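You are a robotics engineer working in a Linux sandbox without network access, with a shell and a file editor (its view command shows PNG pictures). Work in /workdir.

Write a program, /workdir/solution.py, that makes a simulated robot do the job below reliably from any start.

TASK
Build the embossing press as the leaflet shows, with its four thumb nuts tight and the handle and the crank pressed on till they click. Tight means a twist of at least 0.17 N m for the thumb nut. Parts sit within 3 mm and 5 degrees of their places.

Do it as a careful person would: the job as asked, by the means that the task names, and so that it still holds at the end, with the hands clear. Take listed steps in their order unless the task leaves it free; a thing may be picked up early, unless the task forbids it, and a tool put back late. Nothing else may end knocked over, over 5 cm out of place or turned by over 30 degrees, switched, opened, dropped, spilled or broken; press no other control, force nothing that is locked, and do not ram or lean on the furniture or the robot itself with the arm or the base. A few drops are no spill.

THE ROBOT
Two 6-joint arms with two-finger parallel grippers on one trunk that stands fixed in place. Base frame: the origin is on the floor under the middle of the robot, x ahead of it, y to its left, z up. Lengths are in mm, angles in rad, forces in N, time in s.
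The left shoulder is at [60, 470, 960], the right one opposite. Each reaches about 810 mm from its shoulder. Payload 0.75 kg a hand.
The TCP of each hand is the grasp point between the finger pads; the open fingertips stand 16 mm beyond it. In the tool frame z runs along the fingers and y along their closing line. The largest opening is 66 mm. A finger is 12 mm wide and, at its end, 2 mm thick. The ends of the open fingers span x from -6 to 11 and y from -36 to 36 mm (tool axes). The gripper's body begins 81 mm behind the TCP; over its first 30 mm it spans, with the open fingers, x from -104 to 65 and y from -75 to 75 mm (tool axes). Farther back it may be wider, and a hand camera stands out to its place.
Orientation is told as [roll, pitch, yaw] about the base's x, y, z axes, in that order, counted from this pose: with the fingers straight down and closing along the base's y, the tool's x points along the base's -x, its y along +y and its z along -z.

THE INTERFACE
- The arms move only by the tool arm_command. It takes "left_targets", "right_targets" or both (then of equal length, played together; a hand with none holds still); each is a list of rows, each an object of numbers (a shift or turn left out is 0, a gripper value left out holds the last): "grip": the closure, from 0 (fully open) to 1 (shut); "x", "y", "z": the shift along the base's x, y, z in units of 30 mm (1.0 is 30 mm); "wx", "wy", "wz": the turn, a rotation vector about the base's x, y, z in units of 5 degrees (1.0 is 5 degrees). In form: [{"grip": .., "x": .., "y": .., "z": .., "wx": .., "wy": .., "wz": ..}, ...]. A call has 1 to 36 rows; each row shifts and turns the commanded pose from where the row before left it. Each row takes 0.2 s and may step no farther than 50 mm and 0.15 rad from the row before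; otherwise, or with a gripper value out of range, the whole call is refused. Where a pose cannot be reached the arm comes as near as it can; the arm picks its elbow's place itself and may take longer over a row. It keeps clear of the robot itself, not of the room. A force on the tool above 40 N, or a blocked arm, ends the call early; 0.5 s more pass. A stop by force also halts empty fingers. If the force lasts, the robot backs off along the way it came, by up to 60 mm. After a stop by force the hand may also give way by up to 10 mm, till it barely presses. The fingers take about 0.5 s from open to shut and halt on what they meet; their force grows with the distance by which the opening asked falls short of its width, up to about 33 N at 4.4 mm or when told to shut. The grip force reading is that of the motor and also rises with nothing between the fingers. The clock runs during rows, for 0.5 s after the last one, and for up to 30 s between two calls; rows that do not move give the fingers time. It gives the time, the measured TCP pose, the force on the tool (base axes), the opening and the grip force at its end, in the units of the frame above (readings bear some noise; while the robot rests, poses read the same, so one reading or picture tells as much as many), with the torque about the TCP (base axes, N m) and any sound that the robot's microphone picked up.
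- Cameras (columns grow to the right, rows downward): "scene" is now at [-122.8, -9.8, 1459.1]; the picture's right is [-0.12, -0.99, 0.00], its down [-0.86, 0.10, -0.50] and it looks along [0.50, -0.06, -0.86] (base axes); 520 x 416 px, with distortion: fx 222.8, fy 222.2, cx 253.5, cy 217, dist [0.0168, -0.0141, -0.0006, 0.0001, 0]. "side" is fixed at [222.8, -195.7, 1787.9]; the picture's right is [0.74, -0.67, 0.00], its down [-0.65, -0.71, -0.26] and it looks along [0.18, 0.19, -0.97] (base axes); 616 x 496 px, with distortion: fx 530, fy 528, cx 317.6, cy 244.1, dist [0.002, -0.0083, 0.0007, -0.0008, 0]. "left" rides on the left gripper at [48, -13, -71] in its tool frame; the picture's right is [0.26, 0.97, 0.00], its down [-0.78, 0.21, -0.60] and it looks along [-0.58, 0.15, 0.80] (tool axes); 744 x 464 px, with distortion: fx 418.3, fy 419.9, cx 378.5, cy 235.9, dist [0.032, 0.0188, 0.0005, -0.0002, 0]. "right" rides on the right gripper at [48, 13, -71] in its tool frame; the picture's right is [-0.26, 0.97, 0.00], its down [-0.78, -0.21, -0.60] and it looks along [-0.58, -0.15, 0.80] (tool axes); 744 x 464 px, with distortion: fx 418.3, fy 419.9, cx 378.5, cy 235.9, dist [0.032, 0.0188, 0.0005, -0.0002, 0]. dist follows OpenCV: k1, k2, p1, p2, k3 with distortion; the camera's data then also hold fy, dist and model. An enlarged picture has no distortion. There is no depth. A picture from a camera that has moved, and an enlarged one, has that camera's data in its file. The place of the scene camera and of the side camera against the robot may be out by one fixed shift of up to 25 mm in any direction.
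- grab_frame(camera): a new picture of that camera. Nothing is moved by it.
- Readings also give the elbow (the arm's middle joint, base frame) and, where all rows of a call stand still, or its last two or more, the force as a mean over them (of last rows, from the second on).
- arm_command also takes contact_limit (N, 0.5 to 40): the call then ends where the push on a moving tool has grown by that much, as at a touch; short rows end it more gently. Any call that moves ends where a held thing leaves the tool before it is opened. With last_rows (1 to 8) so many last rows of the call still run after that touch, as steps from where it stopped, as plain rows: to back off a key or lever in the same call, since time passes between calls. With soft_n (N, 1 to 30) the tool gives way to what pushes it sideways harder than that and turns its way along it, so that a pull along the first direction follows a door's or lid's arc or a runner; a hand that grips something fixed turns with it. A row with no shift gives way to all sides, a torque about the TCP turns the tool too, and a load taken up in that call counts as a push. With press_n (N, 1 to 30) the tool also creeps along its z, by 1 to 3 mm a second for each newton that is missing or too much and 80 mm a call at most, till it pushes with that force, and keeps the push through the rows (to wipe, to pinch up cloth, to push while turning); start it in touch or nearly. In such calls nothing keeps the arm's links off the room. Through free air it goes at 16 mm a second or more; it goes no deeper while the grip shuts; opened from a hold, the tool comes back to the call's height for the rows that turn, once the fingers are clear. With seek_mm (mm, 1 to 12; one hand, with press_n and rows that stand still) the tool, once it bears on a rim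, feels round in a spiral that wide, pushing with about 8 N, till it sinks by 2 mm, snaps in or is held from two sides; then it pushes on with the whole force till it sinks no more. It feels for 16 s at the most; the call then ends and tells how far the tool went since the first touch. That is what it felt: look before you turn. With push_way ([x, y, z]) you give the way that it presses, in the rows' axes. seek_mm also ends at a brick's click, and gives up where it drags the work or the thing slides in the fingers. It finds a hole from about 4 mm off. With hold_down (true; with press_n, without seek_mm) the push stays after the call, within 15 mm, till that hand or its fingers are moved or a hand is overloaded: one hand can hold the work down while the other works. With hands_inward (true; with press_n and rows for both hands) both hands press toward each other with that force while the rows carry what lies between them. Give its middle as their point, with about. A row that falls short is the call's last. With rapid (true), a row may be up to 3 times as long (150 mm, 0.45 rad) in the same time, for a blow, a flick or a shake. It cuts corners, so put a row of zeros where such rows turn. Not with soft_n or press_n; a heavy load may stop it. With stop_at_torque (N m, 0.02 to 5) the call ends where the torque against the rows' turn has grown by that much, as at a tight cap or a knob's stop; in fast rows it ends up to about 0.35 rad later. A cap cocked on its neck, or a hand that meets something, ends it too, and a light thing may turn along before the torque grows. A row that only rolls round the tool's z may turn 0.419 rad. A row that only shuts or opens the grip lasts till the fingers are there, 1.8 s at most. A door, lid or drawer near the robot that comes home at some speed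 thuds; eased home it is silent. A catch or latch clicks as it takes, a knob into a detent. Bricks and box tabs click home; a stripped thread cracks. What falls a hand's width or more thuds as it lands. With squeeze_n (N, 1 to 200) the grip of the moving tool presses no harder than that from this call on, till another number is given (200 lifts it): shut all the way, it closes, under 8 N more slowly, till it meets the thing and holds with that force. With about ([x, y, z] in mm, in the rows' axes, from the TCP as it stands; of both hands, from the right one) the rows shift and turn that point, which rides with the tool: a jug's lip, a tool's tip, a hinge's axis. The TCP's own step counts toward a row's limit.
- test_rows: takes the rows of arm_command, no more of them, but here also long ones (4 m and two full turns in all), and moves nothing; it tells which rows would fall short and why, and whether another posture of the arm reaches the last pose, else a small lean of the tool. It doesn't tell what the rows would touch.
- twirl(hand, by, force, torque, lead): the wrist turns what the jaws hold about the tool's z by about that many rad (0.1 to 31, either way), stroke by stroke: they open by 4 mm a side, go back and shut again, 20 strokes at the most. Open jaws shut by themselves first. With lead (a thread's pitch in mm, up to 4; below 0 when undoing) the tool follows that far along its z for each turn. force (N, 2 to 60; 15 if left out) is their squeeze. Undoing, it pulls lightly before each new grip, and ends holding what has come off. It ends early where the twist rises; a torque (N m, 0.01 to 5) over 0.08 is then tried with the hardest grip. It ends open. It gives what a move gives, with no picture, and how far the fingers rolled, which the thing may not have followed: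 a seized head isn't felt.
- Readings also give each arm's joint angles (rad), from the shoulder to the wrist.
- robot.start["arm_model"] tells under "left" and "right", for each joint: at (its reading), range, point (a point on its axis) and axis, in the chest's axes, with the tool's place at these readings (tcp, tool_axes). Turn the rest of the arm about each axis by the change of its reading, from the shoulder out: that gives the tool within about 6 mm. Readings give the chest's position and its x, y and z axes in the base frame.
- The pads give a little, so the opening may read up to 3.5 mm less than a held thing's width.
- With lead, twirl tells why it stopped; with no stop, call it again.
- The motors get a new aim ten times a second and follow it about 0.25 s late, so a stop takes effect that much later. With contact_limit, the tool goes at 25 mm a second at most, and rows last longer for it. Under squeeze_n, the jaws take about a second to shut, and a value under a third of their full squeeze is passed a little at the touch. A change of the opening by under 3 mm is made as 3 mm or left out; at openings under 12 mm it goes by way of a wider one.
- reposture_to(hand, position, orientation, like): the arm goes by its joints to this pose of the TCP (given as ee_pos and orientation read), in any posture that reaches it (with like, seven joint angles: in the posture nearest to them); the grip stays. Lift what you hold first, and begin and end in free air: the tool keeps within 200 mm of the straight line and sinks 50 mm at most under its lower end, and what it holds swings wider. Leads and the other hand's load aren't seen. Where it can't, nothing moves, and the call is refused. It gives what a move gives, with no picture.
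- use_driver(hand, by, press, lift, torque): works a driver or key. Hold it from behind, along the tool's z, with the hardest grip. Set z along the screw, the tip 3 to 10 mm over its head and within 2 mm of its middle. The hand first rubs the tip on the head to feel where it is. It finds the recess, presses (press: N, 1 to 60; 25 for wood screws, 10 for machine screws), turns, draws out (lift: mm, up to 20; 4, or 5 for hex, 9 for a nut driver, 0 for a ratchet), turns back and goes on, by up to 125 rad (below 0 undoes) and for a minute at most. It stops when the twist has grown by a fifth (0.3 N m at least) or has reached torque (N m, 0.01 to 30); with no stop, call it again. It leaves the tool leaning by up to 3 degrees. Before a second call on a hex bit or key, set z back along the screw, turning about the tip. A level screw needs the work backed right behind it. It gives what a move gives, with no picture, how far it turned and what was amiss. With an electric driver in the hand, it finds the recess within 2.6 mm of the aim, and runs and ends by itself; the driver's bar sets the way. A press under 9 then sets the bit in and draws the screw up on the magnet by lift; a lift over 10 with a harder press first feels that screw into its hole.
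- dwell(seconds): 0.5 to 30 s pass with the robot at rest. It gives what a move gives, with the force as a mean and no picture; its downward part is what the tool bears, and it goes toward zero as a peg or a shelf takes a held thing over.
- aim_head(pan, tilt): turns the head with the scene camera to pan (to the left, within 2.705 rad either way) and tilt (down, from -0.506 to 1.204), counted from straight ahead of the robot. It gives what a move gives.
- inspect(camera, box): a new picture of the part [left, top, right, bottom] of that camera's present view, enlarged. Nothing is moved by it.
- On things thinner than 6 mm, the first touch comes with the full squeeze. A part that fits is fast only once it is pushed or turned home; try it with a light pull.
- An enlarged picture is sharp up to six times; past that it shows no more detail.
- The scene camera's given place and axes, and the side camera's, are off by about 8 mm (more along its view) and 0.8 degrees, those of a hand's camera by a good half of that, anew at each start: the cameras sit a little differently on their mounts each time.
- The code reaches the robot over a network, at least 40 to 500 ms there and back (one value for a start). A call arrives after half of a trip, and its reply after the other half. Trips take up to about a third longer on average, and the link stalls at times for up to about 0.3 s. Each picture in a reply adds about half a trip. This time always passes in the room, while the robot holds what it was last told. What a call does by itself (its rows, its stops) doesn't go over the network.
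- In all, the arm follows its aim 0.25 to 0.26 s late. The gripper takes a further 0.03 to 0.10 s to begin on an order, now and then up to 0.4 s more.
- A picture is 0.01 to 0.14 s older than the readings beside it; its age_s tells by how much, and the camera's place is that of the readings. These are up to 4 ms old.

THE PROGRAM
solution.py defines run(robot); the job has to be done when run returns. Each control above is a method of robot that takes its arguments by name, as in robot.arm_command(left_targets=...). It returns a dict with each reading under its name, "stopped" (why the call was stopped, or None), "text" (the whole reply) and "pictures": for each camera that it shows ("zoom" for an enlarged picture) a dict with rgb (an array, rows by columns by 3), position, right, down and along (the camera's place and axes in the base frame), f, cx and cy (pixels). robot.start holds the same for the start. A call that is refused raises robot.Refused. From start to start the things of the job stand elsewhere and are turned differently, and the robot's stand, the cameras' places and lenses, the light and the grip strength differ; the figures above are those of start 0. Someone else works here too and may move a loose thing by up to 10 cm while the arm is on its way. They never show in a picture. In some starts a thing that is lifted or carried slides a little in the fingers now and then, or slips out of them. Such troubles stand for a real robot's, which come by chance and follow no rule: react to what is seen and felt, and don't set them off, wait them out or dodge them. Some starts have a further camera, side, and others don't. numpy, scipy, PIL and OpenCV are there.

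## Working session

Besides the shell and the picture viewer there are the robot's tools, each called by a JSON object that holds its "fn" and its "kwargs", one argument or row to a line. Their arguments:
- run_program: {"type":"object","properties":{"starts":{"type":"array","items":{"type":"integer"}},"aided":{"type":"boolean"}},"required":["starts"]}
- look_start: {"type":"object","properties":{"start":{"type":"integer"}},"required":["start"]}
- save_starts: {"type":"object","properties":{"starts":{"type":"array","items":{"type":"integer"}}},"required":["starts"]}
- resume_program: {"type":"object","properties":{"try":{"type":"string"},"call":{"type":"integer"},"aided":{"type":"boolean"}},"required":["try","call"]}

Start 0 reads:
t: 0.0
left_ee_pos: [369.9, 264.2, 979.2]
left_orientation: [0.011, 0.012, -0.003]
left_ft_force: [0.4, 0.5, -0.7]
left_wrist_torque: [-0.01, 0.0, -0.02]
left_gripper_width: 66.0
left_gripper_force: 0.0
left_joint angles: [0.586, 0.084, 0.0, 1.738, -0.002, 1.335, 0.585]
left_elbow: [129.9, 422.9, 1253.9]
right_ee_pos: [278.1, -74.4, 1067.3]
right_orientation: [-0.014, 0.007, 0.005]
right_ft_force: [0.0, -0.3, -0.8]
right_wrist_torque: [0.02, 0.0, -0.01]
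right_gripper_width: 66.0
right_gripper_force: 0.1
right_joint angles: [1.066, 0.347, 0.0, 1.072, 0.0, 1.738, 1.061]
right_elbow: [136.1, -330.9, 1222.2]
chest position: [0.0, 0.1, 959.9]
chest axes: [[1.0, 0.0, 0.0], [0.0, 1.0, 0.0], [0.0, 0.0, 1.0]]
head pan, tilt: [-0.115, 1.044]
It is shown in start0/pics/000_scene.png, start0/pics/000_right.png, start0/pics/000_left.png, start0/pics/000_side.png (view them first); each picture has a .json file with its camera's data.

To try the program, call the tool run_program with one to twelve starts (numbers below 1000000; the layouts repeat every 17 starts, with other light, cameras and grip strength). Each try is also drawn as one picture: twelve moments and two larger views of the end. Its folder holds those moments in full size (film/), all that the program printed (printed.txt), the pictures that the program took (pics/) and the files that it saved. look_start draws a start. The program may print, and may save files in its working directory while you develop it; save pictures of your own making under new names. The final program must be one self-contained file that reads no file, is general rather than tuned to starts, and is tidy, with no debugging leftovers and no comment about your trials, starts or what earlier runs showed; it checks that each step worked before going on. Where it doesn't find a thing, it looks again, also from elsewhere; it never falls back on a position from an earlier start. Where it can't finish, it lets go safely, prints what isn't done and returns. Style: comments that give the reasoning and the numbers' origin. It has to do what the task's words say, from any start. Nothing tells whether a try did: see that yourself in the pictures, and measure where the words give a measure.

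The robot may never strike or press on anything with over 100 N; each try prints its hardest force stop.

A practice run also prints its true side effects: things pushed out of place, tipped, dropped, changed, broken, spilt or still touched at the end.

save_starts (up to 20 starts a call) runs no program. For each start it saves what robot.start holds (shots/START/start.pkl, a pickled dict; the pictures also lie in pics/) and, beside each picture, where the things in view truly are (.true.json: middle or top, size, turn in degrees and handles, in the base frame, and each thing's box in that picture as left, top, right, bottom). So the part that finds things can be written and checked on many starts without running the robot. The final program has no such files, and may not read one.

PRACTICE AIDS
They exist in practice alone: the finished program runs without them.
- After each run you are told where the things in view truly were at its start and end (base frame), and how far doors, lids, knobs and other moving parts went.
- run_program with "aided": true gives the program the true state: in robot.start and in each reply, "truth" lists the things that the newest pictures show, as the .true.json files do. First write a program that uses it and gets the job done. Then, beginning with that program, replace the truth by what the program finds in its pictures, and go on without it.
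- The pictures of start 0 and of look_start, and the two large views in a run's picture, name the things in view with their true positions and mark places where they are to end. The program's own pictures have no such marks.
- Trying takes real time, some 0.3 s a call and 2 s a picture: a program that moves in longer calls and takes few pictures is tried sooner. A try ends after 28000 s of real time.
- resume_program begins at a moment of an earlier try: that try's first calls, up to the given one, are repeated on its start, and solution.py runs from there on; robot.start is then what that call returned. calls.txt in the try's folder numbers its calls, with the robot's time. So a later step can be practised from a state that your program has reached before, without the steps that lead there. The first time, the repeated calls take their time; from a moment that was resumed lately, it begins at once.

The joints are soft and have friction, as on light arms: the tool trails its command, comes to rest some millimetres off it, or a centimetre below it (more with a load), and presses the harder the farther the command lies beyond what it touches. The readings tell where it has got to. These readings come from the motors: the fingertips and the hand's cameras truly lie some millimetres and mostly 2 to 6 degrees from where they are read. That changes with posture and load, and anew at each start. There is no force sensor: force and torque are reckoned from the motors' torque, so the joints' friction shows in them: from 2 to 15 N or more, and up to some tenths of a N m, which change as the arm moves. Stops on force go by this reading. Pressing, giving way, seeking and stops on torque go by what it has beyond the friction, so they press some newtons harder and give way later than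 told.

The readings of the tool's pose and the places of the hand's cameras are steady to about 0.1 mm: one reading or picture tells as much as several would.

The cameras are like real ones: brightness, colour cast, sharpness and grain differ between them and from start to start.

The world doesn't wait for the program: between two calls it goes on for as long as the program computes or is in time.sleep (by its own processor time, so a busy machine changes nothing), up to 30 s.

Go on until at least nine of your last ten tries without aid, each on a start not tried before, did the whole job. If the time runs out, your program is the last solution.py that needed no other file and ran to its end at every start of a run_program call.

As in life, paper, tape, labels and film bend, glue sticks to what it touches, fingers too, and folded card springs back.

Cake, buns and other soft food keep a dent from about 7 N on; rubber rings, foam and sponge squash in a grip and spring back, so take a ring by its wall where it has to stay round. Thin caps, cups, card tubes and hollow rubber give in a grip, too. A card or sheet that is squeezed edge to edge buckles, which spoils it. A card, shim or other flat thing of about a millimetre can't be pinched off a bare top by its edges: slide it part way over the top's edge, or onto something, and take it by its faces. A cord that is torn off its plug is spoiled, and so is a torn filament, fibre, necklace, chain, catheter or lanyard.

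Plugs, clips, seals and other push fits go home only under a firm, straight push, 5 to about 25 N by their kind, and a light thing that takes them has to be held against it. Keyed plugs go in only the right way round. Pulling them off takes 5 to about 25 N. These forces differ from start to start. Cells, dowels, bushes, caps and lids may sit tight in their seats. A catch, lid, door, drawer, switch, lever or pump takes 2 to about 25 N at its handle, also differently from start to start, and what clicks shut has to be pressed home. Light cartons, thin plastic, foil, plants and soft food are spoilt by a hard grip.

```bash
cd /workdir; ls -laR . | head -60; cat start0/pics/*.json; nproc; free -g; python3 --version
```

```text
.:
total 16
drwxr-xr-x  4 agent agent 4096 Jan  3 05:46 .
drwxr-xr-x 22 root  root  4096 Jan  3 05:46 ..
drwxr-xr-x  2 agent agent 4096 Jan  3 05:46 pics
drwxr-xr-x  3 agent agent 4096 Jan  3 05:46 start0

./pics:
total 8
drwxr-xr-x 2 agent agent 4096 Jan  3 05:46 .
drwxr-xr-x 4 agent agent 4096 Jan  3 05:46 ..

./start0:
total 12
drwxr-xr-x 3 agent agent 4096 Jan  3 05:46 .
drwxr-xr-x 4 agent agent 4096 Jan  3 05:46 ..
drwxr-xr-x 2 agent agent 4096 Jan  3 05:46 pics

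./start0/pics:
total 1812
drwxr-xr-x 2 agent agent   4096 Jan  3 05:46 .
drwxr-xr-x 3 agent agent   4096 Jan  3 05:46 ..
-rw-r--r-- 1 agent agent    273 Jan  1  1970 000_left.json
-rw-r--r-- 1 agent agent 496813 Jan  1  1970 000_left.png
-rw-r--r-- 1 agent agent    275 Jan  1  1970 000_right.json
-rw-r--r-- 1 agent agent 503969 Jan  1  1970 000_right.png
-rw-r--r-- 1 agent agent    275 Jan  1  1970 000_scene.json
-rw-r--r-- 1 agent agent 323480 Jan  1  1970 000_scene.png
-rw-r--r-- 1 agent agent    275 Jan  1  1970 000_side.json
-rw-r--r-- 1 agent agent 497293 Jan  1  1970 000_side.png
{"position": [323.2, 251.6, 1050.3], "right": [-0.2531, 0.9673, 0.0139], "down": [0.7835, 0.1966, 0.5896], "along": [0.5676, 0.1601, -0.8076], "f": 418.3, "cx": 378.5, "cy": 235.9, "fy": 419.9, "dist": [0.032, 0.0188, 0.0005, -0.0002, 0], "model": "radial", "age_s": 0.024}{"position": [231.0, -59.6, 1139.2], "right": [0.2508, 0.9679, -0.0146], "down": [0.7807, -0.1933, 0.5942], "along": [0.5723, -0.1604, -0.8041], "f": 418.3, "cx": 378.5, "cy": 235.9, "fy": 419.9, "dist": [0.032, 0.0188, 0.0005, -0.0002, 0], "model": "radial", "age_s": 0.032}{"position": [-122.8, -9.8, 1459.1], "right": [-0.1156, -0.9933, 0.0], "down": [-0.8582, 0.0999, -0.5034], "along": [0.5001, -0.0582, -0.864], "f": 222.8, "cx": 253.5, "cy": 217.0, "fy": 222.2, "dist": [0.0168, -0.0141, -0.0006, 0.0001, 0], "model": "radial", "age_s": 0.047}{"position": [222.8, -195.7, 1787.9], "right": [0.7397, -0.6729, 0.0], "down": [-0.6497, -0.7142, -0.2602], "along": [0.1751, 0.1925, -0.9656], "f": 530.0, "cx": 317.6, "cy": 244.1, "fy": 528.0, "dist": [0.002, -0.0083, 0.0007, -0.0008, 0], "model": "radial", "age_s": 0.107}2
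               total        used        free      shared  buff/cache   available
Mem:               3           0           3           0           0           3
Swap:              0           0           0
Python 3.13.15
```

View /workdir/start0/pics/000_scene.png

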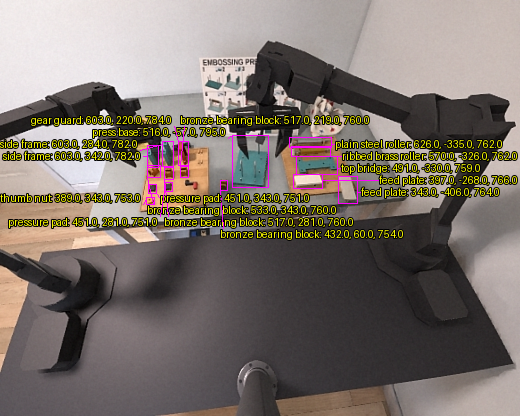

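View /workdir/start0/pics/000_right.png

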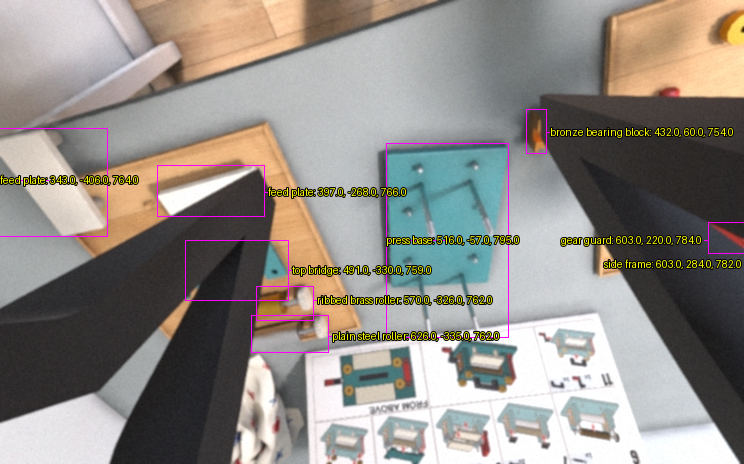

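View /workdir/start0/pics/000_left.png

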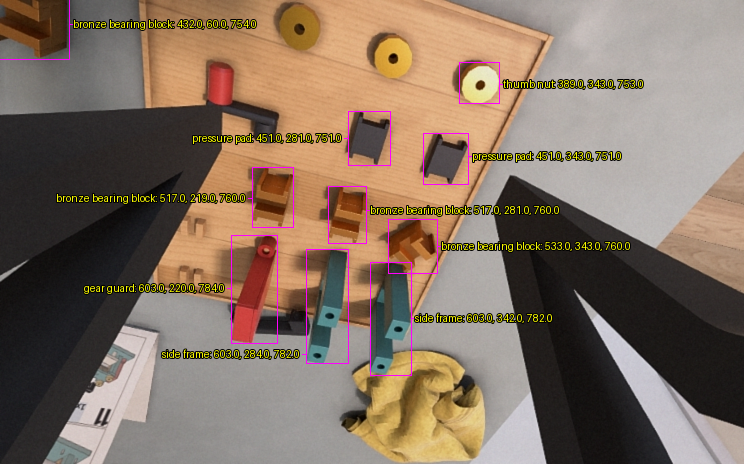

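View /workdir/start0/pics/000_side.png

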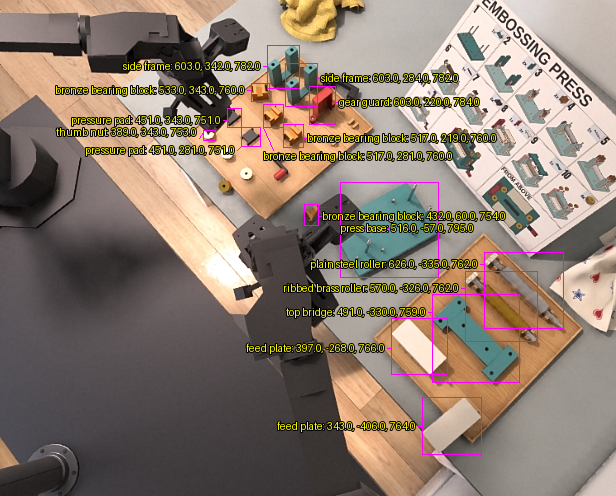

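{"fn": "save_starts", "kwargs": {
  "starts": [0,1,2,3,4,5,6,7,8,9,10,11,12,13,14,15,16,17,18,19]
}}

```text
shots/0: start.pkl, pics/000_scene.true.json, pics/000_right.true.json, pics/000_left.true.json, pics/000_side.true.json
shots/1: start.pkl, pics/000_scene.true.json, pics/000_right.true.json, pics/000_left.true.json, pics/000_side.true.json
shots/2: start.pkl, pics/000_scene.true.json, pics/000_right.true.json, pics/000_left.true.json, pics/000_side.true.json
shots/3: start.pkl, pics/000_scene.true.json, pics/000_right.true.json, pics/000_left.true.json, pics/000_side.true.json
shots/4: start.pkl, pics/000_scene.true.json, pics/000_right.true.json, pics/000_left.true.json, pics/000_side.true.json
shots/5: start.pkl, pics/000_scene.true.json, pics/000_right.true.json, pics/000_left.true.json, pics/000_side.true.json
shots/6: start.pkl, pics/000_scene.true.json, pics/000_right.true.json, pics/000_left.true.json, pics/000_side.true.json
shots/7: start.pkl, pics/000_scene.true.json, pics/000_right.true.json, pics/000_left.true.json, pics/000_side.true.json
shots/8: start.pkl, pics/000_scene.true.json, pics/000_right.true.json, pics/000_left.true.json, pics/000_side.true.json
shots/9: start.pkl, pics/000_scene.true.json, pics/000_right.true.json, pics/000_left.true.json, pics/000_side.true.json
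shots/10: start.pkl, pics/000_scene.true.json, pics/000_right.true.json, pics/000_left.true.json, pics/000_side.true.json
shots/11: start.pkl, pics/000_scene.true.json, pics/000_right.true.json, pics/000_left.true.json, pics/000_side.true.json
shots/12: start.pkl, pics/000_scene.true.json, pics/000_right.true.json, pics/000_left.true.json, pics/000_side.true.json
shots/13: start.pkl, pics/000_scene.true.json, pics/000_right.true.json, pics/000_left.true.json, pics/000_side.true.json
shots/14: start.pkl, pics/000_scene.true.json, pics/000_right.true.json, pics/000_left.true.json, pics/000_side.true.json
shots/15: start.pkl, pics/000_scene.true.json, pics/000_right.true.json, pics/000_left.true.json, pics/000_side.true.json
shots/16: start.pkl, pics/000_scene.true.json, pics/000_right.true.json, pics/000_left.true.json, pics/000_side.true.json
shots/17: start.pkl, pics/000_scene.true.json, pics/000_right.true.json, pics/000_left.true.json, pics/000_side.true.json
shots/18: start.pkl, pics/000_scene.true.json, pics/000_right.true.json, pics/000_left.true.json, pics/000_side.true.json
shots/19: start.pkl, pics/000_scene.true.json, pics/000_right.true.json, pics/000_left.true.json, pics/000_side.true.json
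```

{"fn": "look_start", "kwargs": {
  "start": 1
}}

```text
t: 0.0
left_ee_pos: [373.6, 185.7, 993.9]
left_orientation: [0.013, 0.012, -0.002]
left_ft_force: [0.2, -0.1, 0.0]
left_wrist_torque: [-0.02, 0.03, -0.03]
left_gripper_width: 66.0
left_gripper_force: 0.1
left_joint angles: [0.737, 0.243, 0.0, 1.471, 0.0, 1.445, 0.733]
left_elbow: [155.9, 383.1, 1237.0]
right_ee_pos: [277.6, -78.0, 1056.0]
right_orientation: [-0.016, 0.009, 0.007]
right_ft_force: [-0.6, 0.2, 0.9]
right_wrist_torque: [0.02, -0.03, 0.0]
right_gripper_width: 66.0
right_gripper_force: 0.1
right_joint angles: [1.065, 0.33, 0.0, 1.138, 0.0, 1.693, 1.058]
right_elbow: [134.9, -336.0, 1224.9]
chest position: [-0.1, 0.0, 959.9]
chest axes: [[1.0, 0.0004, 0.0], [-0.0004, 1.0, 0.0], [0.0, 0.0, 1.0]]
head pan, tilt: [-0.103, 0.819]
pictures: runs/002_start1/pics/000_scene.png, runs/002_start1/pics/000_right.png, runs/002_start1/pics/000_left.png, runs/002_start1/pics/000_side.png
```

```bash
cd /workdir; cat shots/0/pics/000_side.true.json; echo; python3 -c "
import pickle
d=pickle.load(open('shots/0/start.pkl','rb'))
for k,v in d.items():
    if k=='pictures':
        for c,p in v.items(): print(c,{a:(b if a!='rgb' else b.shape) for a,b in p.items()})
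    else: print(k,v)
"; pip list 2>/dev/null; which gcc g++ cc clang
```

```text
{"time_s": 0.0, "things": [{"name": "press base", "centre": [516.0, -57.0, 795.0], "size": [186.0, 124.0, 110.0], "yaw": -13.0, "tilt": 0, "foot_top_z": [740.0, 850.0], "box": [340, 182, 438, 277]}, {"name": "side frame", "centre": [603.0, 342.0, 782.0], "size": [16.0, 72.0, 73.0], "yaw": -90.0, "tilt": 0, "foot_top_z": [746.0, 819.0], "box": [267, 45, 299, 88]}, {"name": "side frame", "centre": [603.0, 284.0, 782.0], "size": [16.0, 72.0, 73.0], "yaw": -90.0, "tilt": 0, "foot_top_z": [746.0, 819.0], "box": [285, 63, 317, 106]}, {"name": "bronze bearing block", "centre": [533.0, 343.0, 760.0], "size": [23.0, 34.0, 28.0], "yaw": -126.0, "tilt": 0, "foot_top_z": [746.0, 774.0], "box": [251, 83, 269, 101]}, {"name": "bronze bearing block", "centre": [517.0, 281.0, 760.0], "size": [23.0, 34.0, 28.0], "yaw": -90.0, "tilt": 0, "foot_top_z": [746.0, 774.0], "box": [263, 104, 283, 127]}, {"name": "bronze bearing block", "centre": [517.0, 219.0, 760.0], "size": [23.0, 34.0, 28.0], "yaw": -90.0, "tilt": 0, "foot_top_z": [746.0, 774.0], "box": [283, 124, 303, 147]}, {"name": "bronze bearing block", "centre": [432.0, 60.0, 754.0], "size": [23.0, 34.0, 28.0], "yaw": 80.0, "tilt": 0, "foot_top_z": [740.0, 768.0], "box": [304, 204, 318, 225]}, {"name": "pressure pad", "centre": [451.0, 343.0, 751.0], "size": [23.0, 34.0, 10.0], "yaw": -90.0, "tilt": 0, "foot_top_z": [746.0, 756.0], "box": [227, 108, 241, 127]}, {"name": "pressure pad", "centre": [451.0, 281.0, 751.0], "size": [23.0, 34.0, 10.0], "yaw": -90.0, "tilt": 0, "foot_top_z": [746.0, 756.0], "box": [241, 127, 260, 146]}, {"name": "plain steel roller", "centre": [626.0, -335.0, 762.0], "size": [27.0, 27.0, 187.0], "yaw": 0.0, "tilt": 90, "foot_top_z":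 [746.0, 778.0], "box": [484, 252, 563, 328]}, {"name": "ribbed brass roller", "centre": [570.0, -326.0, 762.0], "size": [27.0, 27.0, 168.0], "yaw": 0.0, "tilt": 90, "foot_top_z": [746.0, 778.0], "box": [465, 271, 537, 341]}, {"name": "feed plate", "centre": [397.0, -268.0, 766.0], "size": [100.0, 44.0, 41.0], "yaw": -90.0, "tilt": 0, "foot_top_z": [746.0, 787.0], "box": [391, 318, 447, 374]}, {"name": "feed plate", "centre": [343.0, -406.0, 764.0], "size": [100.0, 44.0, 41.0], "yaw": -4.0, "tilt": 5, "foot_top_z": [739.0, 789.0], "box": [422, 397, 481, 454]}, {"name": "gear guard", "centre": [603.0, 220.0, 784.0], "size": [17.0, 70.0, 76.0], "yaw": -90.0, "tilt": 0, "foot_top_z": [746.0, 822.0], "box": [309, 86, 335, 124]}, {"name": "top bridge", "centre": [491.0, -330.0, 759.0], "size": [156.0, 72.0, 8.0], "yaw": -90.0, "tilt": 0, "foot_top_z": [755.0, 763.0], "box": [432, 294, 519, 382]}, {"name": "thumb nut", "centre": [389.0, 343.0, 753.0], "size": [25.0, 25.0, 14.0], "yaw": -90.0, "tilt": 0, "foot_top_z": [746.0, 760.0], "box": [203, 130, 215, 140]}]}
stopped None
text t: 0.0
left_ee_pos: [369.9, 264.2, 979.2]
left_orientation: [0.011, 0.012, -0.003]
left_ft_force: [0.4, 0.5, -0.7]
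left_wrist_torque: [-0.01, 0.0, -0.02]
left_gripper_width: 66.0
left_gripper_force: 0.0
left_joint angles: [0.586, 0.084, 0.0, 1.738, -0.002, 1.335, 0.585]
left_elbow: [129.9, 422.9, 1253.9]
right_ee_pos: [278.1, -74.4, 1067.3]
right_orientation: [-0.014, 0.007, 0.005]
right_ft_force: [0.0, -0.3, -0.8]
right_wrist_torque: [0.02, 0.0, -0.01]
right_gripper_width: 66.0
right_gripper_force: 0.1
right_joint angles: [1.066, 0.347, 0.0, 1.072, 0.0, 1.738, 1.061]
right_elbow: [136.1, -330.9, 1222.2]
chest position: [0.0, 0.1, 959.9]
chest axes: [[1.0, 0.0, 0.0], [0.0, 1.0, 0.0], [0.0, 0.0, 1.0]]
head pan, tilt: [-0.115, 1.044]
t 0.0
left_ee_pos [369.9, 264.2, 979.2]
left_orientation [0.011, 0.012, -0.003]
left_ft_force [0.4, 0.5, -0.7]
left_wrist_torque [-0.01, 0.0, -0.02]
left_gripper_width 66.0
left_gripper_force 0.0
left_joint angles [0.586, 0.084, 0.0, 1.738, -0.002, 1.335, 0.585]
left_elbow [129.9, 422.9, 1253.9]
right_ee_pos [278.1, -74.4, 1067.3]
right_orientation [-0.014, 0.007, 0.005]
right_ft_force [0.0, -0.3, -0.8]
right_wrist_torque [0.02, 0.0, -0.01]
right_gripper_width 66.0
right_gripper_force 0.1
right_joint angles [1.066, 0.347, 0.0, 1.072, 0.0, 1.738, 1.061]
right_elbow [136.1, -330.9, 1222.2]
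chest position [0.0, 0.1, 959.9]
chest axes [[1.0, 0.0, 0.0], [0.0, 1.0, 0.0], [0.0, 0.0, 1.0]]
head pan, tilt [-0.115, 1.044]
scene {'position': array([-122.8,   -9.8, 1459.1]), 'right': array([-0.1156, -0.9933,  0.    ]), 'down': array([-0.8582,  0.0999, -0.5034]), 'along': array([ 0.5001, -0.0582, -0.864 ]), 'f': 222.8, 'cx': 253.5, 'cy': 217.0, 'fy': 222.2, 'dist': array([ 0.0168, -0.0141, -0.0006,  0.0001,  0.    ]), 'model': 'radial', 'age_s': 0.047, 'rgb': (416, 520, 3)}
right {'position': array([ 231. ,  -59.6, 1139.2]), 'right': array([ 0.2508,  0.9679, -0.0146]), 'down': array([ 0.7807, -0.1933,  0.5942]), 'along': array([ 0.5723, -0.1604, -0.8041]), 'f': 418.3, 'cx': 378.5, 'cy': 235.9, 'fy': 419.9, 'dist': array([ 0.032 ,  0.0188,  0.0005, -0.0002,  0.    ]), 'model': 'radial', 'age_s': 0.032, 'rgb': (464, 744, 3)}
left {'position': array([ 323.2,  251.6, 1050.3]), 'right': array([-0.2531,  0.9673,  0.0139]), 'down': array([0.7835, 0.1966, 0.5896]), 'along': array([ 0.5676,  0.1601, -0.8076]), 'f': 418.3, 'cx': 378.5, 'cy': 235.9, 'fy': 419.9, 'dist': array([ 0.032 ,  0.0188,  0.0005, -0.0002,  0.    ]), 'model': 'radial', 'age_s': 0.024, 'rgb': (464, 744, 3)}
side {'position': array([ 222.8, -195.7, 1787.9]), 'right': array([ 0.7397, -0.6729,  0.    ]), 'down': array([-0.6497, -0.7142, -0.2602]), 'along': array([ 0.1751,  0.1925, -0.9656]), 'f': 530.0, 'cx': 317.6, 'cy': 244.1, 'fy': 528.0, 'dist': array([ 0.002 , -0.0083,  0.0007, -0.0008,  0.    ]), 'model': 'radial', 'age_s': 0.107, 'rgb': (496, 616, 3)}
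arm_model {'left': {'at': [0.5873, 0.08447, 0.0, 1.73887, -0.00175, 1.3343, 0.58399], 'range': [[-3.05433, 3.05433], [-1.81514, 1.22173], [0.0, 0.0], [0.03491, 3.10669], [-3.05433, 3.05433], [-1.8326, 2.19911], [-3.05433, 3.05433]], 'point': [[60.0, 470.0, -48.1], [60.0, 470.0, 0.0], [60.0, 470.0, 0.0], [130.5, 423.1, 293.9], [291.7, 315.8, 243.9], [372.3, 262.1, 218.9], [371.0, 263.2, 114.2]], 'axis': [[0.0, 0.0, -1.0], [0.5541, 0.8325, 0.0], [0.0, 0.0, 0.0], [0.5541, 0.8325, 0.0], [-0.806, 0.5365, 0.2499], [0.5544, 0.8322, 0.0017], [0.0125, -0.0104, 0.9999]], 'slides': [False, False, False, False, False, False, False], 'tcp': [369.9, 264.2, 19.2], 'tool_axes': [[-0.9999, 0.0027, 0.0118], [0.0029, 0.9999, 0.0103], [-0.0117, 0.0104, -0.9999]]}, 'right': {'at': [1.06692, 0.34819, 0.0, 1.07093, -0.00035, 1.73835, 1.06064], 'range': [[-3.05433, 3.05433], [-1.81514, 1.22173], [0.0, 0.0], [0.03491, 3.10669], [-3.05433, 3.05433], [-1.8326, 2.19911], [-3.05433, 3.05433]], 'point': [[60.0, -470.0, -48.0], [60.0, -470.0, 0.0], [60.0, -470.0, 0.0], [136.4, -331.3, 261.7], [231.9, -158.2, 291.9], [279.6, -71.6, 307.0], [278.8, -73.1, 202.3]], 'axis': [[0.0, 0.0, 1.0], [-0.8757, 0.4828, 0.0], [0.0, 0.0, 0.0], [-0.8757, 0.4828, 0.0], [0.4772, 0.8657, 0.1512], [-0.8757, 0.4828, -0.0004], [-0.0073, -0.0139, -0.9999]], 'slides': [False, False, False, False, False, False, False], 'tcp': [278.2, -74.4, 107.3], 'tool_axes': [[-1.0, -0.0054, 0.0066], [-0.0055, 0.9999, -0.0139], [-0.0065, -0.0139, -0.9999]]}}which: no gcc in (/usr/local/sbin:/usr/local/bin:/usr/sbin:/usr/bin:/sbin:/bin)
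which: no g++ in (/usr/local/sbin:/usr/local/bin:/usr/sbin:/usr/bin:/sbin:/bin)
which: no cc in (/usr/local/sbin:/usr/local/bin:/usr/sbin:/usr/bin:/sbin:/bin)
which: no clang in (/usr/local/sbin:/usr/local/bin:/usr/sbin:/usr/bin:/sbin:/bin)
```

View /workdir/runs/002_start1/pics/000_side.png

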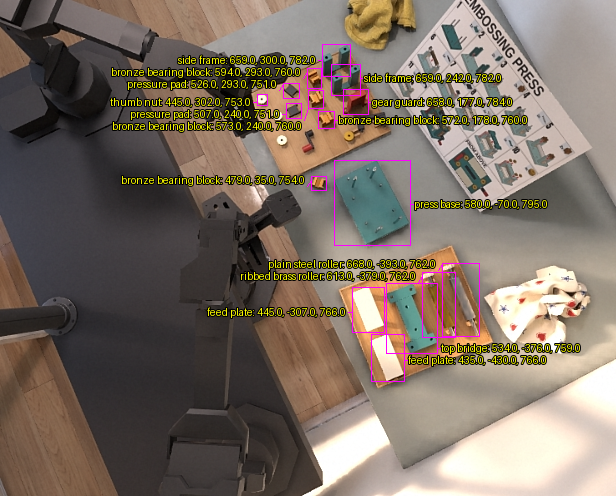

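```bash
cd /workdir; mkdir -p v; python3 -c "
import cv2,numpy as np
ims=[cv2.imread(f'shots/{s}/pics/000_scene.png') for s in range(12)]
print([i.shape for i in ims])
ims=[cv2.resize(i,(520,416)) for i in ims]
cv2.imwrite('v/a.png',np.vstack([np.hstack(ims[i:i+4]) for i in (0,4,8)]))
"
```

```text
[(416, 520, 3), (416, 520, 3), (416, 520, 3), (416, 520, 3), (416, 520, 3), (416, 520, 3), (416, 520, 3), (416, 520, 3), (416, 520, 3), (416, 520, 3), (416, 520, 3), (416, 520, 3)]
```

View /workdir/v/a.png

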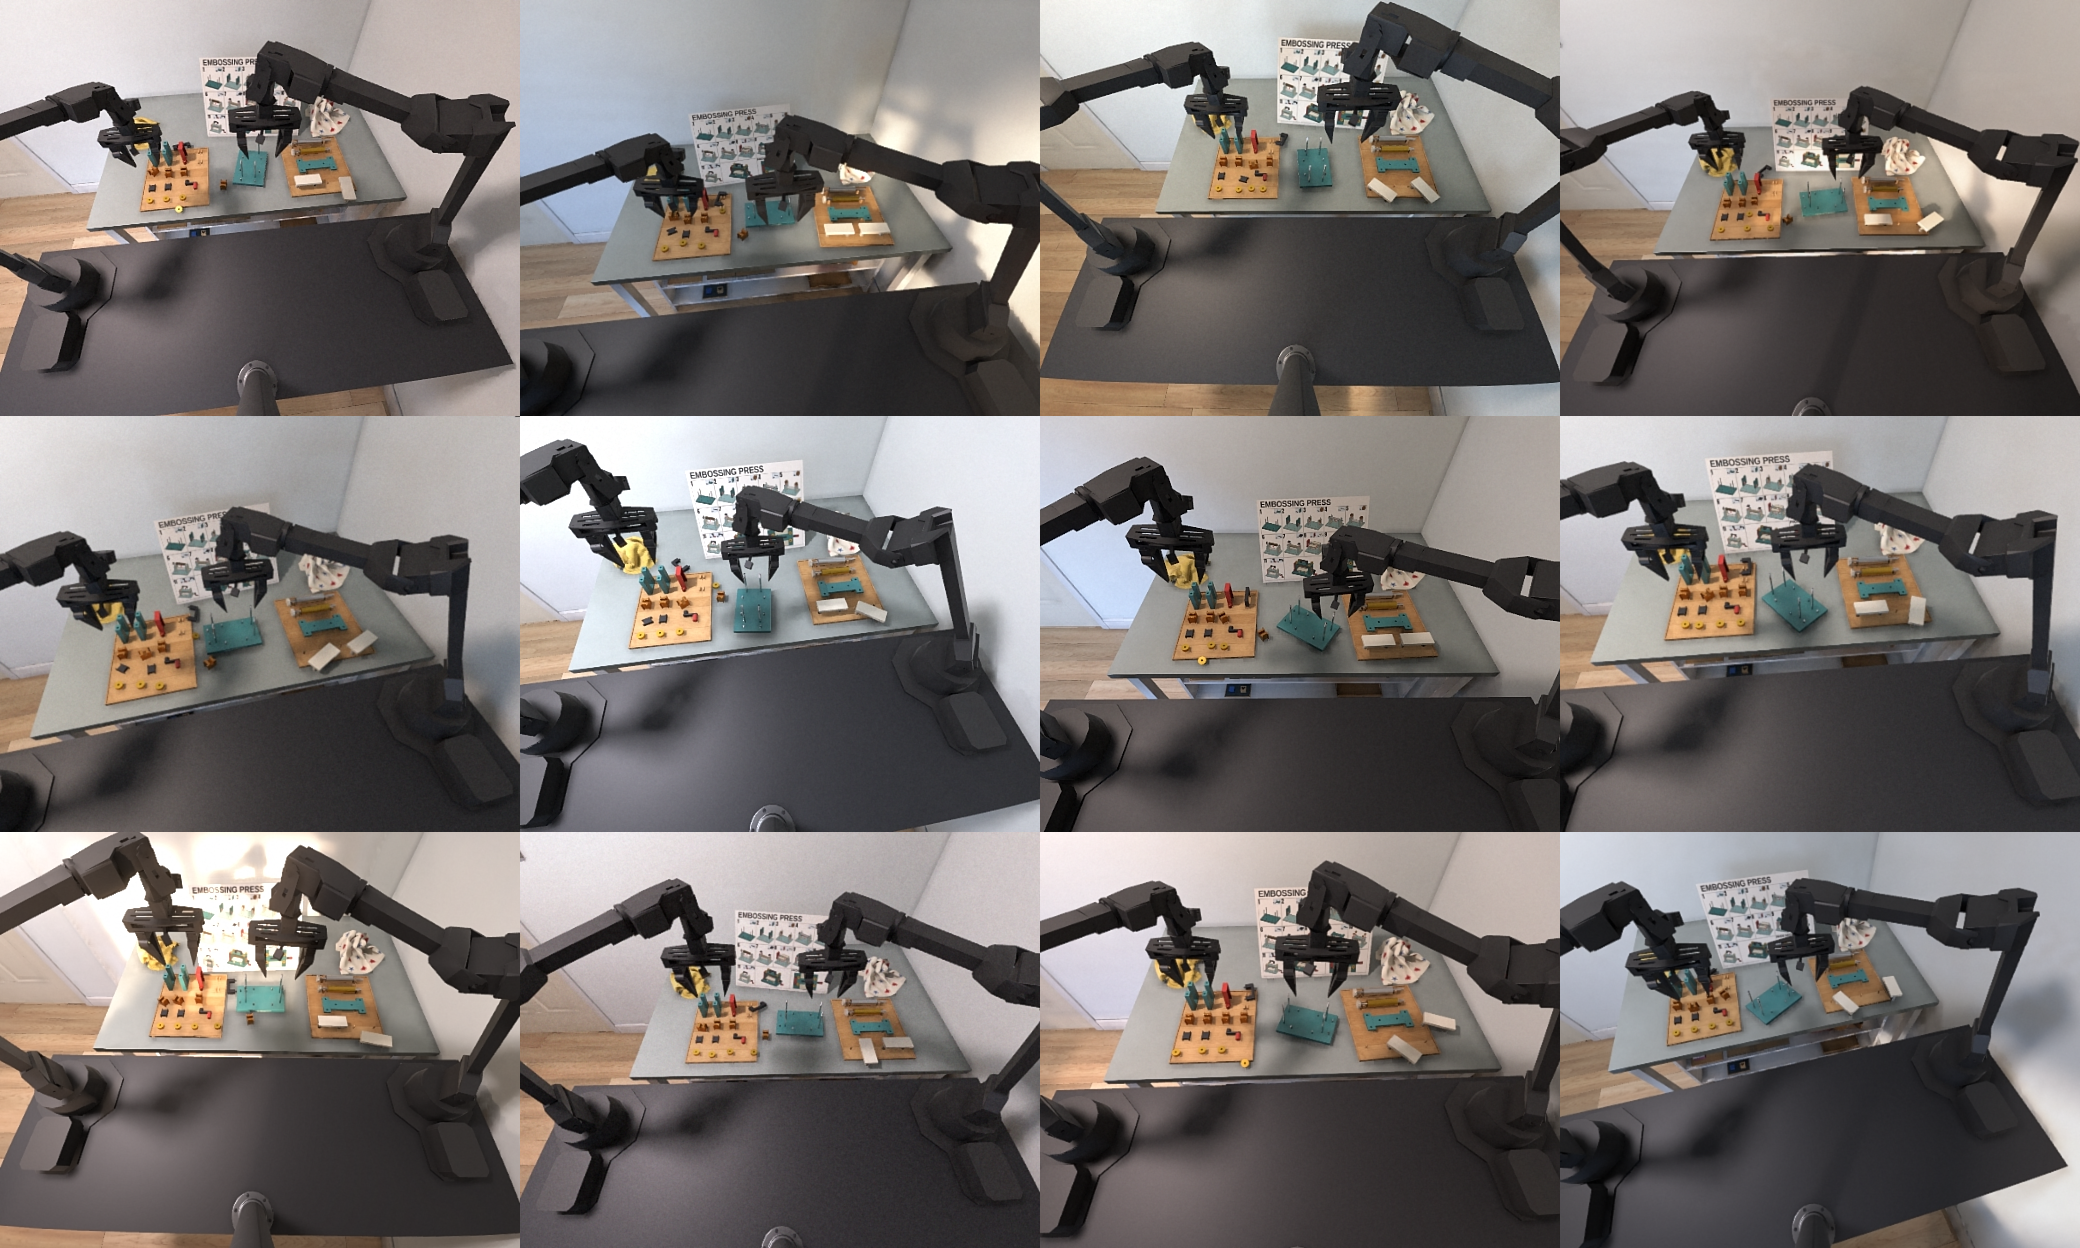

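```bash
cd /workdir; cat > solution.py <<'E'
import numpy as np, time, os, sys
def run(robot):
    print(dir(robot)); print(os.getcwd(), os.cpu_count())
    print(robot.start.get('truth'))
    r=robot.arm_command(right_targets=[{'y':-1.2}]*8,left_targets=[{'y':0.8,'z':0.2}]*8)
    print(r['text']); print({k:v for k,v in r.items() if k not in('pictures','text','truth')}); print(r['pictures'].keys())
    r=robot.aim_head(pan=-0.05,tilt=0.65)
    r=robot.grab_frame(camera='scene')
    print(r['text']); print(r.keys())
    for box in ([190,150,320,255],[200,165,255,209],[245,165,300,209],[200,200,255,244],[245,200,300,244]):
        r=robot.inspect(camera='scene',box=box)
        print({a:(b if a!='rgb' else b.shape) for a,b in r['pictures']['zoom'].items()})
    print(r['text'])
    for box in ([400,0,616,250],):
        r=robot.inspect(camera='side',box=box)
        print({a:(b if a!='rgb' else b.shape) for a,b in r['pictures']['zoom'].items()})
E
```

```text
(no output)
```

{"fn": "run_program", "kwargs": {
  "starts": [0],
  "aided": true
}}

```text
start 0: the program ran to its end; ended at 6 s after 9 calls; force stops 0; side effects: none; picture: runs/003_start0/film.png
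truly, at the start (base frame, mm): press base middle [516.0, -57.0, 795.0], turned -13.0 degrees; side frame middle [603.0, 342.0, 782.0], turned -90.0 degrees; side frame middle [603.0, 284.0, 782.0], turned -90.0 degrees; bronze bearing block middle [533.0, 343.0, 760.0], turned -126.0 degrees; bronze bearing block middle [517.0, 281.0, 760.0], turned -90.0 degrees; bronze bearing block middle [517.0, 219.0, 760.0], turned -90.0 degrees; bronze bearing block middle [432.0, 60.0, 754.0], turned 80.0 degrees; pressure pad middle [451.0, 343.0, 751.0], turned -90.0 degrees; pressure pad middle [451.0, 281.0, 751.0], turned -90.0 degrees; plain steel roller middle [626.0, -335.0, 762.0], turned 0.0 degrees; ribbed brass roller middle [570.0, -326.0, 762.0], turned 0.0 degrees; feed plate middle [397.0, -268.0, 766.0], turned -90.0 degrees; feed plate middle [343.0, -406.0, 764.0], turned -4.0 degrees; gear guard middle [603.0, 220.0, 784.0], turned -90.0 degrees; top bridge middle [491.0, -330.0, 759.0], turned -90.0 degrees; thumb nut middle [389.0, 343.0, 753.0], turned -90.0 degrees
truly, at the end (base frame, mm): press base middle [516.0, -57.0, 795.0], turned -13.0 degrees; side frame middle [603.0, 342.0, 782.0], turned -90.0 degrees; side frame middle [603.0, 284.0, 782.0], turned -90.0 degrees; bronze bearing block middle [533.0, 343.0, 760.0], turned -126.0 degrees; bronze bearing block middle [517.0, 281.0, 760.0], turned -90.0 degrees; bronze bearing block middle [517.0, 219.0, 760.0], turned -90.0 degrees; bronze bearing block middle [432.0, 60.0, 754.0], turned 80.0 degrees; pressure pad middle [451.0, 343.0, 751.0], turned -90.0 degrees; pressure pad middle [451.0, 281.0, 751.0], turned -90.0 degrees; plain steel roller middle [626.0, -335.0, 762.0], turned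 0.0 degrees; ribbed brass roller middle [570.0, -326.0, 762.0], turned 0.0 degrees; feed plate middle [397.0, -268.0, 766.0], turned -90.0 degrees; feed plate middle [343.0, -406.0, 764.0], turned -4.0 degrees; gear guard middle [603.0, 220.0, 784.0], turned -90.0 degrees; top bridge middle [491.0, -330.0, 759.0], turned -90.0 degrees; thumb nut middle [389.0, 343.0, 753.0], turned -90.0 degrees
ft_force': [0.8, -0.2, -1.1], 'left_wrist_torque': [-0.06, -0.14, 0.01], 'left_gripper_width': 66.0, 'left_gripper_force': 0.1, 'left_joint angles': [0.047, -0.14, 0.0, 1.857, 0.0, 1.449, 0.047], 'left_elbow': [76.8, 469.0, 1264.8], 'right_ee_pos': [281.8, -362.9, 1071.5], 'right_orientation': [0.0, 0.005, 0.003], 'right_ft_force': [3.0, 1.0, 1.4], 'right_wrist_torque': [0.12, -0.1, 0.0], 'right_gripper_width': 66.0, 'right_gripper_force': 0.0, 'right_joint angles': [0.449, -0.368, 0.0, 1.906, 0.002, 1.609, 0.443], 'right_elbow': [12.9, -492.9, 1261.0], "left joints allow a turn about the tool's z of": [2.967, -2.967], "right joints allow a turn about the tool's z of": [2.618, -3.491], 'chest position': [0.0, 0.1, 959.9], 'chest axes': [[1.0, 0.0, 0.0], [0.0, 1.0, 0.0], [0.0, 0.0, 1.0]], 'head pan, tilt': [-0.115, 1.044]}
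dict_keys([])
taken
dict_keys(['stopped', 'text', 'taken', 'truth', 'pictures'])
{'position': array([ -92.1,   -5.9, 1499.1]), 'right': array([-0.0515, -0.9987,  0.    ]), 'down': array([-0.6034,  0.0311, -0.7968]), 'along': array([ 0.7958, -0.041 , -0.6042]), 'f': 884.6, 'cx': 253.9, 'cy': 266.0, 'age_s': 0.044, 'rgb': (417, 520, 3)}
{'position': array([ -92.1,   -5.9, 1499.1]), 'right': array([-0.0515, -0.9987,  0.    ]), 'down': array([-0.6034,  0.0311, -0.7968]), 'along': array([ 0.7958, -0.041 , -0.6042]), 'f': 2107.4, 'cx': 505.5, 'cy': 492.8, 'age_s': 0.036, 'rgb': (417, 520, 3)}
{'position': array([ -92.1,   -5.9, 1499.1]), 'right': array([-0.0515, -0.9987,  0.    ]), 'down': array([-0.6034,  0.0311, -0.7968]), 'along': array([ 0.7958, -0.041 , -0.6042]), 'f': 2107.4, 'cx': 80.6, 'cy': 492.8, 'age_s': 0.037, 'rgb': (417, 520, 3)}
{'position': array([ -92.1,   -5.9, 1499.1]), 'right': array([-0.0515, -0.9987,  0.    ]), 'down': array([-0.6034,  0.0311, -0.7968]), 'along': array([ 0.7958, -0.041 , -0.6042]), 'f': 2107.4, 'cx': 505.5, 'cy': 161.1, 'age_s': 0.029, 'rgb': (417, 520, 3)}
{'position': array([ -92.1,   -5.9, 1499.1]), 'right': array([-0.0515, -0.9987,  0.    ]), 'down': array([-0.6034,  0.0311, -0.7968]), 'along': array([ 0.7958, -0.041 , -0.6042]), 'f': 2107.4, 'cx': 80.6, 'cy': 161.1, 'age_s': 0.031, 'rgb': (417, 520, 3)}
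9.46 times; it has an f, cx and cy of its own
{'position': array([ 222.8, -195.7, 1787.9]), 'right': array([ 0.7397, -0.6729,  0.    ]), 'down': array([-0.6497, -0.7142, -0.2602]), 'along': array([ 0.1751,  0.1925, -0.9656]), 'f': 1053.4, 'cx': -15.7, 'cy': 488.7, 'age_s': 0.093, 'rgb': (500, 616, 3)}
```

```bash
cd /workdir; ls runs/003_start0 runs/003_start0/*/; head -c 1500 runs/003_start0/printed.txt; echo; grep -n -A22 '^t: ' runs/003_start0/printed.txt | head -30; cat runs/003_start0/calls.txt | cut -c1-200
```

```text
runs/003_start0:
calls.txt
film
film.png
pics
printed.txt
solution.py

runs/003_start0/film/:
00_0s.png
01_0s.png
02_0s.png
03_4s.png
04_4s.png
05_4s.png
06_4s.png
07_4s.png
08_4s.png
09_6s.png
10_6s.png
11_6s.png

runs/003_start0/pics/:
000_left.json
000_left.png
000_right.json
000_right.png
000_scene.json
000_scene.png
000_side.json
000_side.png
003_scene.json
003_scene.png
004_zoom.json
004_zoom.png
005_zoom.json
005_zoom.png
006_zoom.json
006_zoom.png
007_zoom.json
007_zoom.png
008_zoom.json
008_zoom.png
009_zoom.json
009_zoom.png
['Refused', '__class__', '__copy__', '__deepcopy__', '__delattr__', '__dict__', '__dir__', '__doc__', '__eq__', '__firstlineno__', '__format__', '__ge__', '__getattr__', '__getattribute__', '__getstate__', '__gt__', '__hash__', '__init__', '__init_subclass__', '__le__', '__lt__', '__module__', '__ne__', '__new__', '__reduce__', '__reduce_ex__', '__repr__', '__setattr__', '__sizeof__', '__static_attributes__', '__str__', '__subclasshook__', '__weakref__', '_answer', '_n', 'start']
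/workdir/runs/003_start0 2
[{'name': 'press base', 'centre': [516.0, -57.0, 795.0], 'size': [186.0, 124.0, 110.0], 'yaw': -13.0, 'tilt': 0, 'foot_top_z': [740.0, 850.0]}, {'name': 'side frame', 'centre': [603.0, 342.0, 782.0], 'size': [16.0, 72.0, 73.0], 'yaw': -90.0, 'tilt': 0, 'foot_top_z': [746.0, 819.0]}, {'name': 'side frame', 'centre': [603.0, 284.0, 782.0], 'size': [16.0, 72.0, 73.0], 'yaw': -90.0, 'tilt': 0, 'foot_top_z': [746.0, 819.0]}, {'name': 'bronze bearing block', 'centre': [533.0, 343.0, 760.0], 'size': [23.0, 34.0, 28.0], 'yaw': -126.0, 'tilt': 0, 'foot_top_z': [746.0, 774.0]}, {'name': 'bronze bearing block', 'centre': [517.0, 281.0, 760.0], 'size': [23.0, 34.0, 28.0], 'yaw': -90.0, 'tilt': 0, 'foot_top_z': [746.0, 774.0]}, {'name': 'bronze bearing block', 'centre': [517.0, 219.0, 760.0], 'size': [23.0, 34.0, 28.0], 'yaw': -90.0, 'tilt': 0, 'foot_top_z': [746.0, 774.0]}, {'name': 'bronze bearing block', 'centre': [432.0, 60.0, 754.0], 'size': [23.0, 34.0, 28.0], 'yaw': 80.0, 'tilt':
4:t: 2.3
5-left_ee_pos: [368.8, 455.1, 1021.7]
6-left_orientation: [0.0, 0.024, 0.0]
7-left_ft_force: [0.8, -0.2, -1.1]
8-left_wrist_torque: [-0.06, -0.14, 0.01]
9-left_gripper_width: 66.0
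10-left_gripper_force: 0.1
11-left_joint angles: [0.047, -0.14, 0.0, 1.857, 0.0, 1.449, 0.047]
12-left_elbow: [76.8, 469.0, 1264.8]
13-right_ee_pos: [281.8, -362.9, 1071.5]
14-right_orientation: [0.0, 0.005, 0.003]
15-right_ft_force: [3.0, 1.0, 1.4]
16-right_wrist_torque: [0.12, -0.1, 0.0]
17-right_gripper_width: 66.0
18-right_gripper_force: 0.0
19-right_joint angles: [0.449, -0.368, 0.0, 1.906, 0.002, 1.609, 0.443]
20-right_elbow: [12.9, -492.9, 1261.0]
21-left joints allow a turn about the tool's z of: [2.967, -2.967]
22-right joints allow a turn about the tool's z of: [2.618, -3.491]
23-chest position: [0.0, 0.1, 959.9]
24-chest axes: [[1.0, 0.0, 0.0], [0.0, 1.0, 0.0], [0.0, 0.0, 1.0]]
25-head pan, tilt: [-0.115, 1.044]
26-{'stopped': None, 't': 2.3, 'left_ee_pos': [368.8, 455.1, 1021.7], 'left_orientation': [0.0, 0.024, 0.0], 'left_ft_force': [0.8, -0.2, -1.1], 'left_wrist_torque': [-0.06, -0.14, 0.01], 'left_gripper_width': 66.0, 'left_gripper_force': 0.1, 'left_joint angles': [0.047, -0.14, 0.0, 1.857, 0.0, 1.449, 0.047], 'left_elbow': [76.8, 469.0, 1264.8], 'right_ee_pos': [281.8, -362.9, 1071.5], 'right_orientation': [0.0, 0.005, 0.003], 'right_ft_force': [3.0, 1.0, 1.4], 'right_wrist_torque': [0.12, -0.1, 0.0], 'right_gripper_width': 66.0, 'right_gripper_force': 0.0, 'right_joint angles': [0.449, -0.368, 0.0, 1.906, 0.002, 1.609, 0.443], 'right_elbow': [12.9, -492.9, 1261.0], "left joints allow a turn about the tool's z of": [2.967, -2.967], "right joints allow a turn about the tool's z of": [2.618, -3.491], 'chest position': [0.0, 0.1, 959.9], 'chest axes': [[1.0, 0.0, 0.0], [0.0, 1.0, 0.0], [0.0, 0.0, 1.0]], 'head pan, tilt': [-0.115, 1.044]}
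1 2.3 s arm_command
2 3.8 s aim_head
3 4.0 s grab_frame
4 4.4 s inspect
5 4.7 s inspect
6 5.1 s inspect
7 5.5 s inspect
8 5.8 s inspect
9 6.2 s inspect
```

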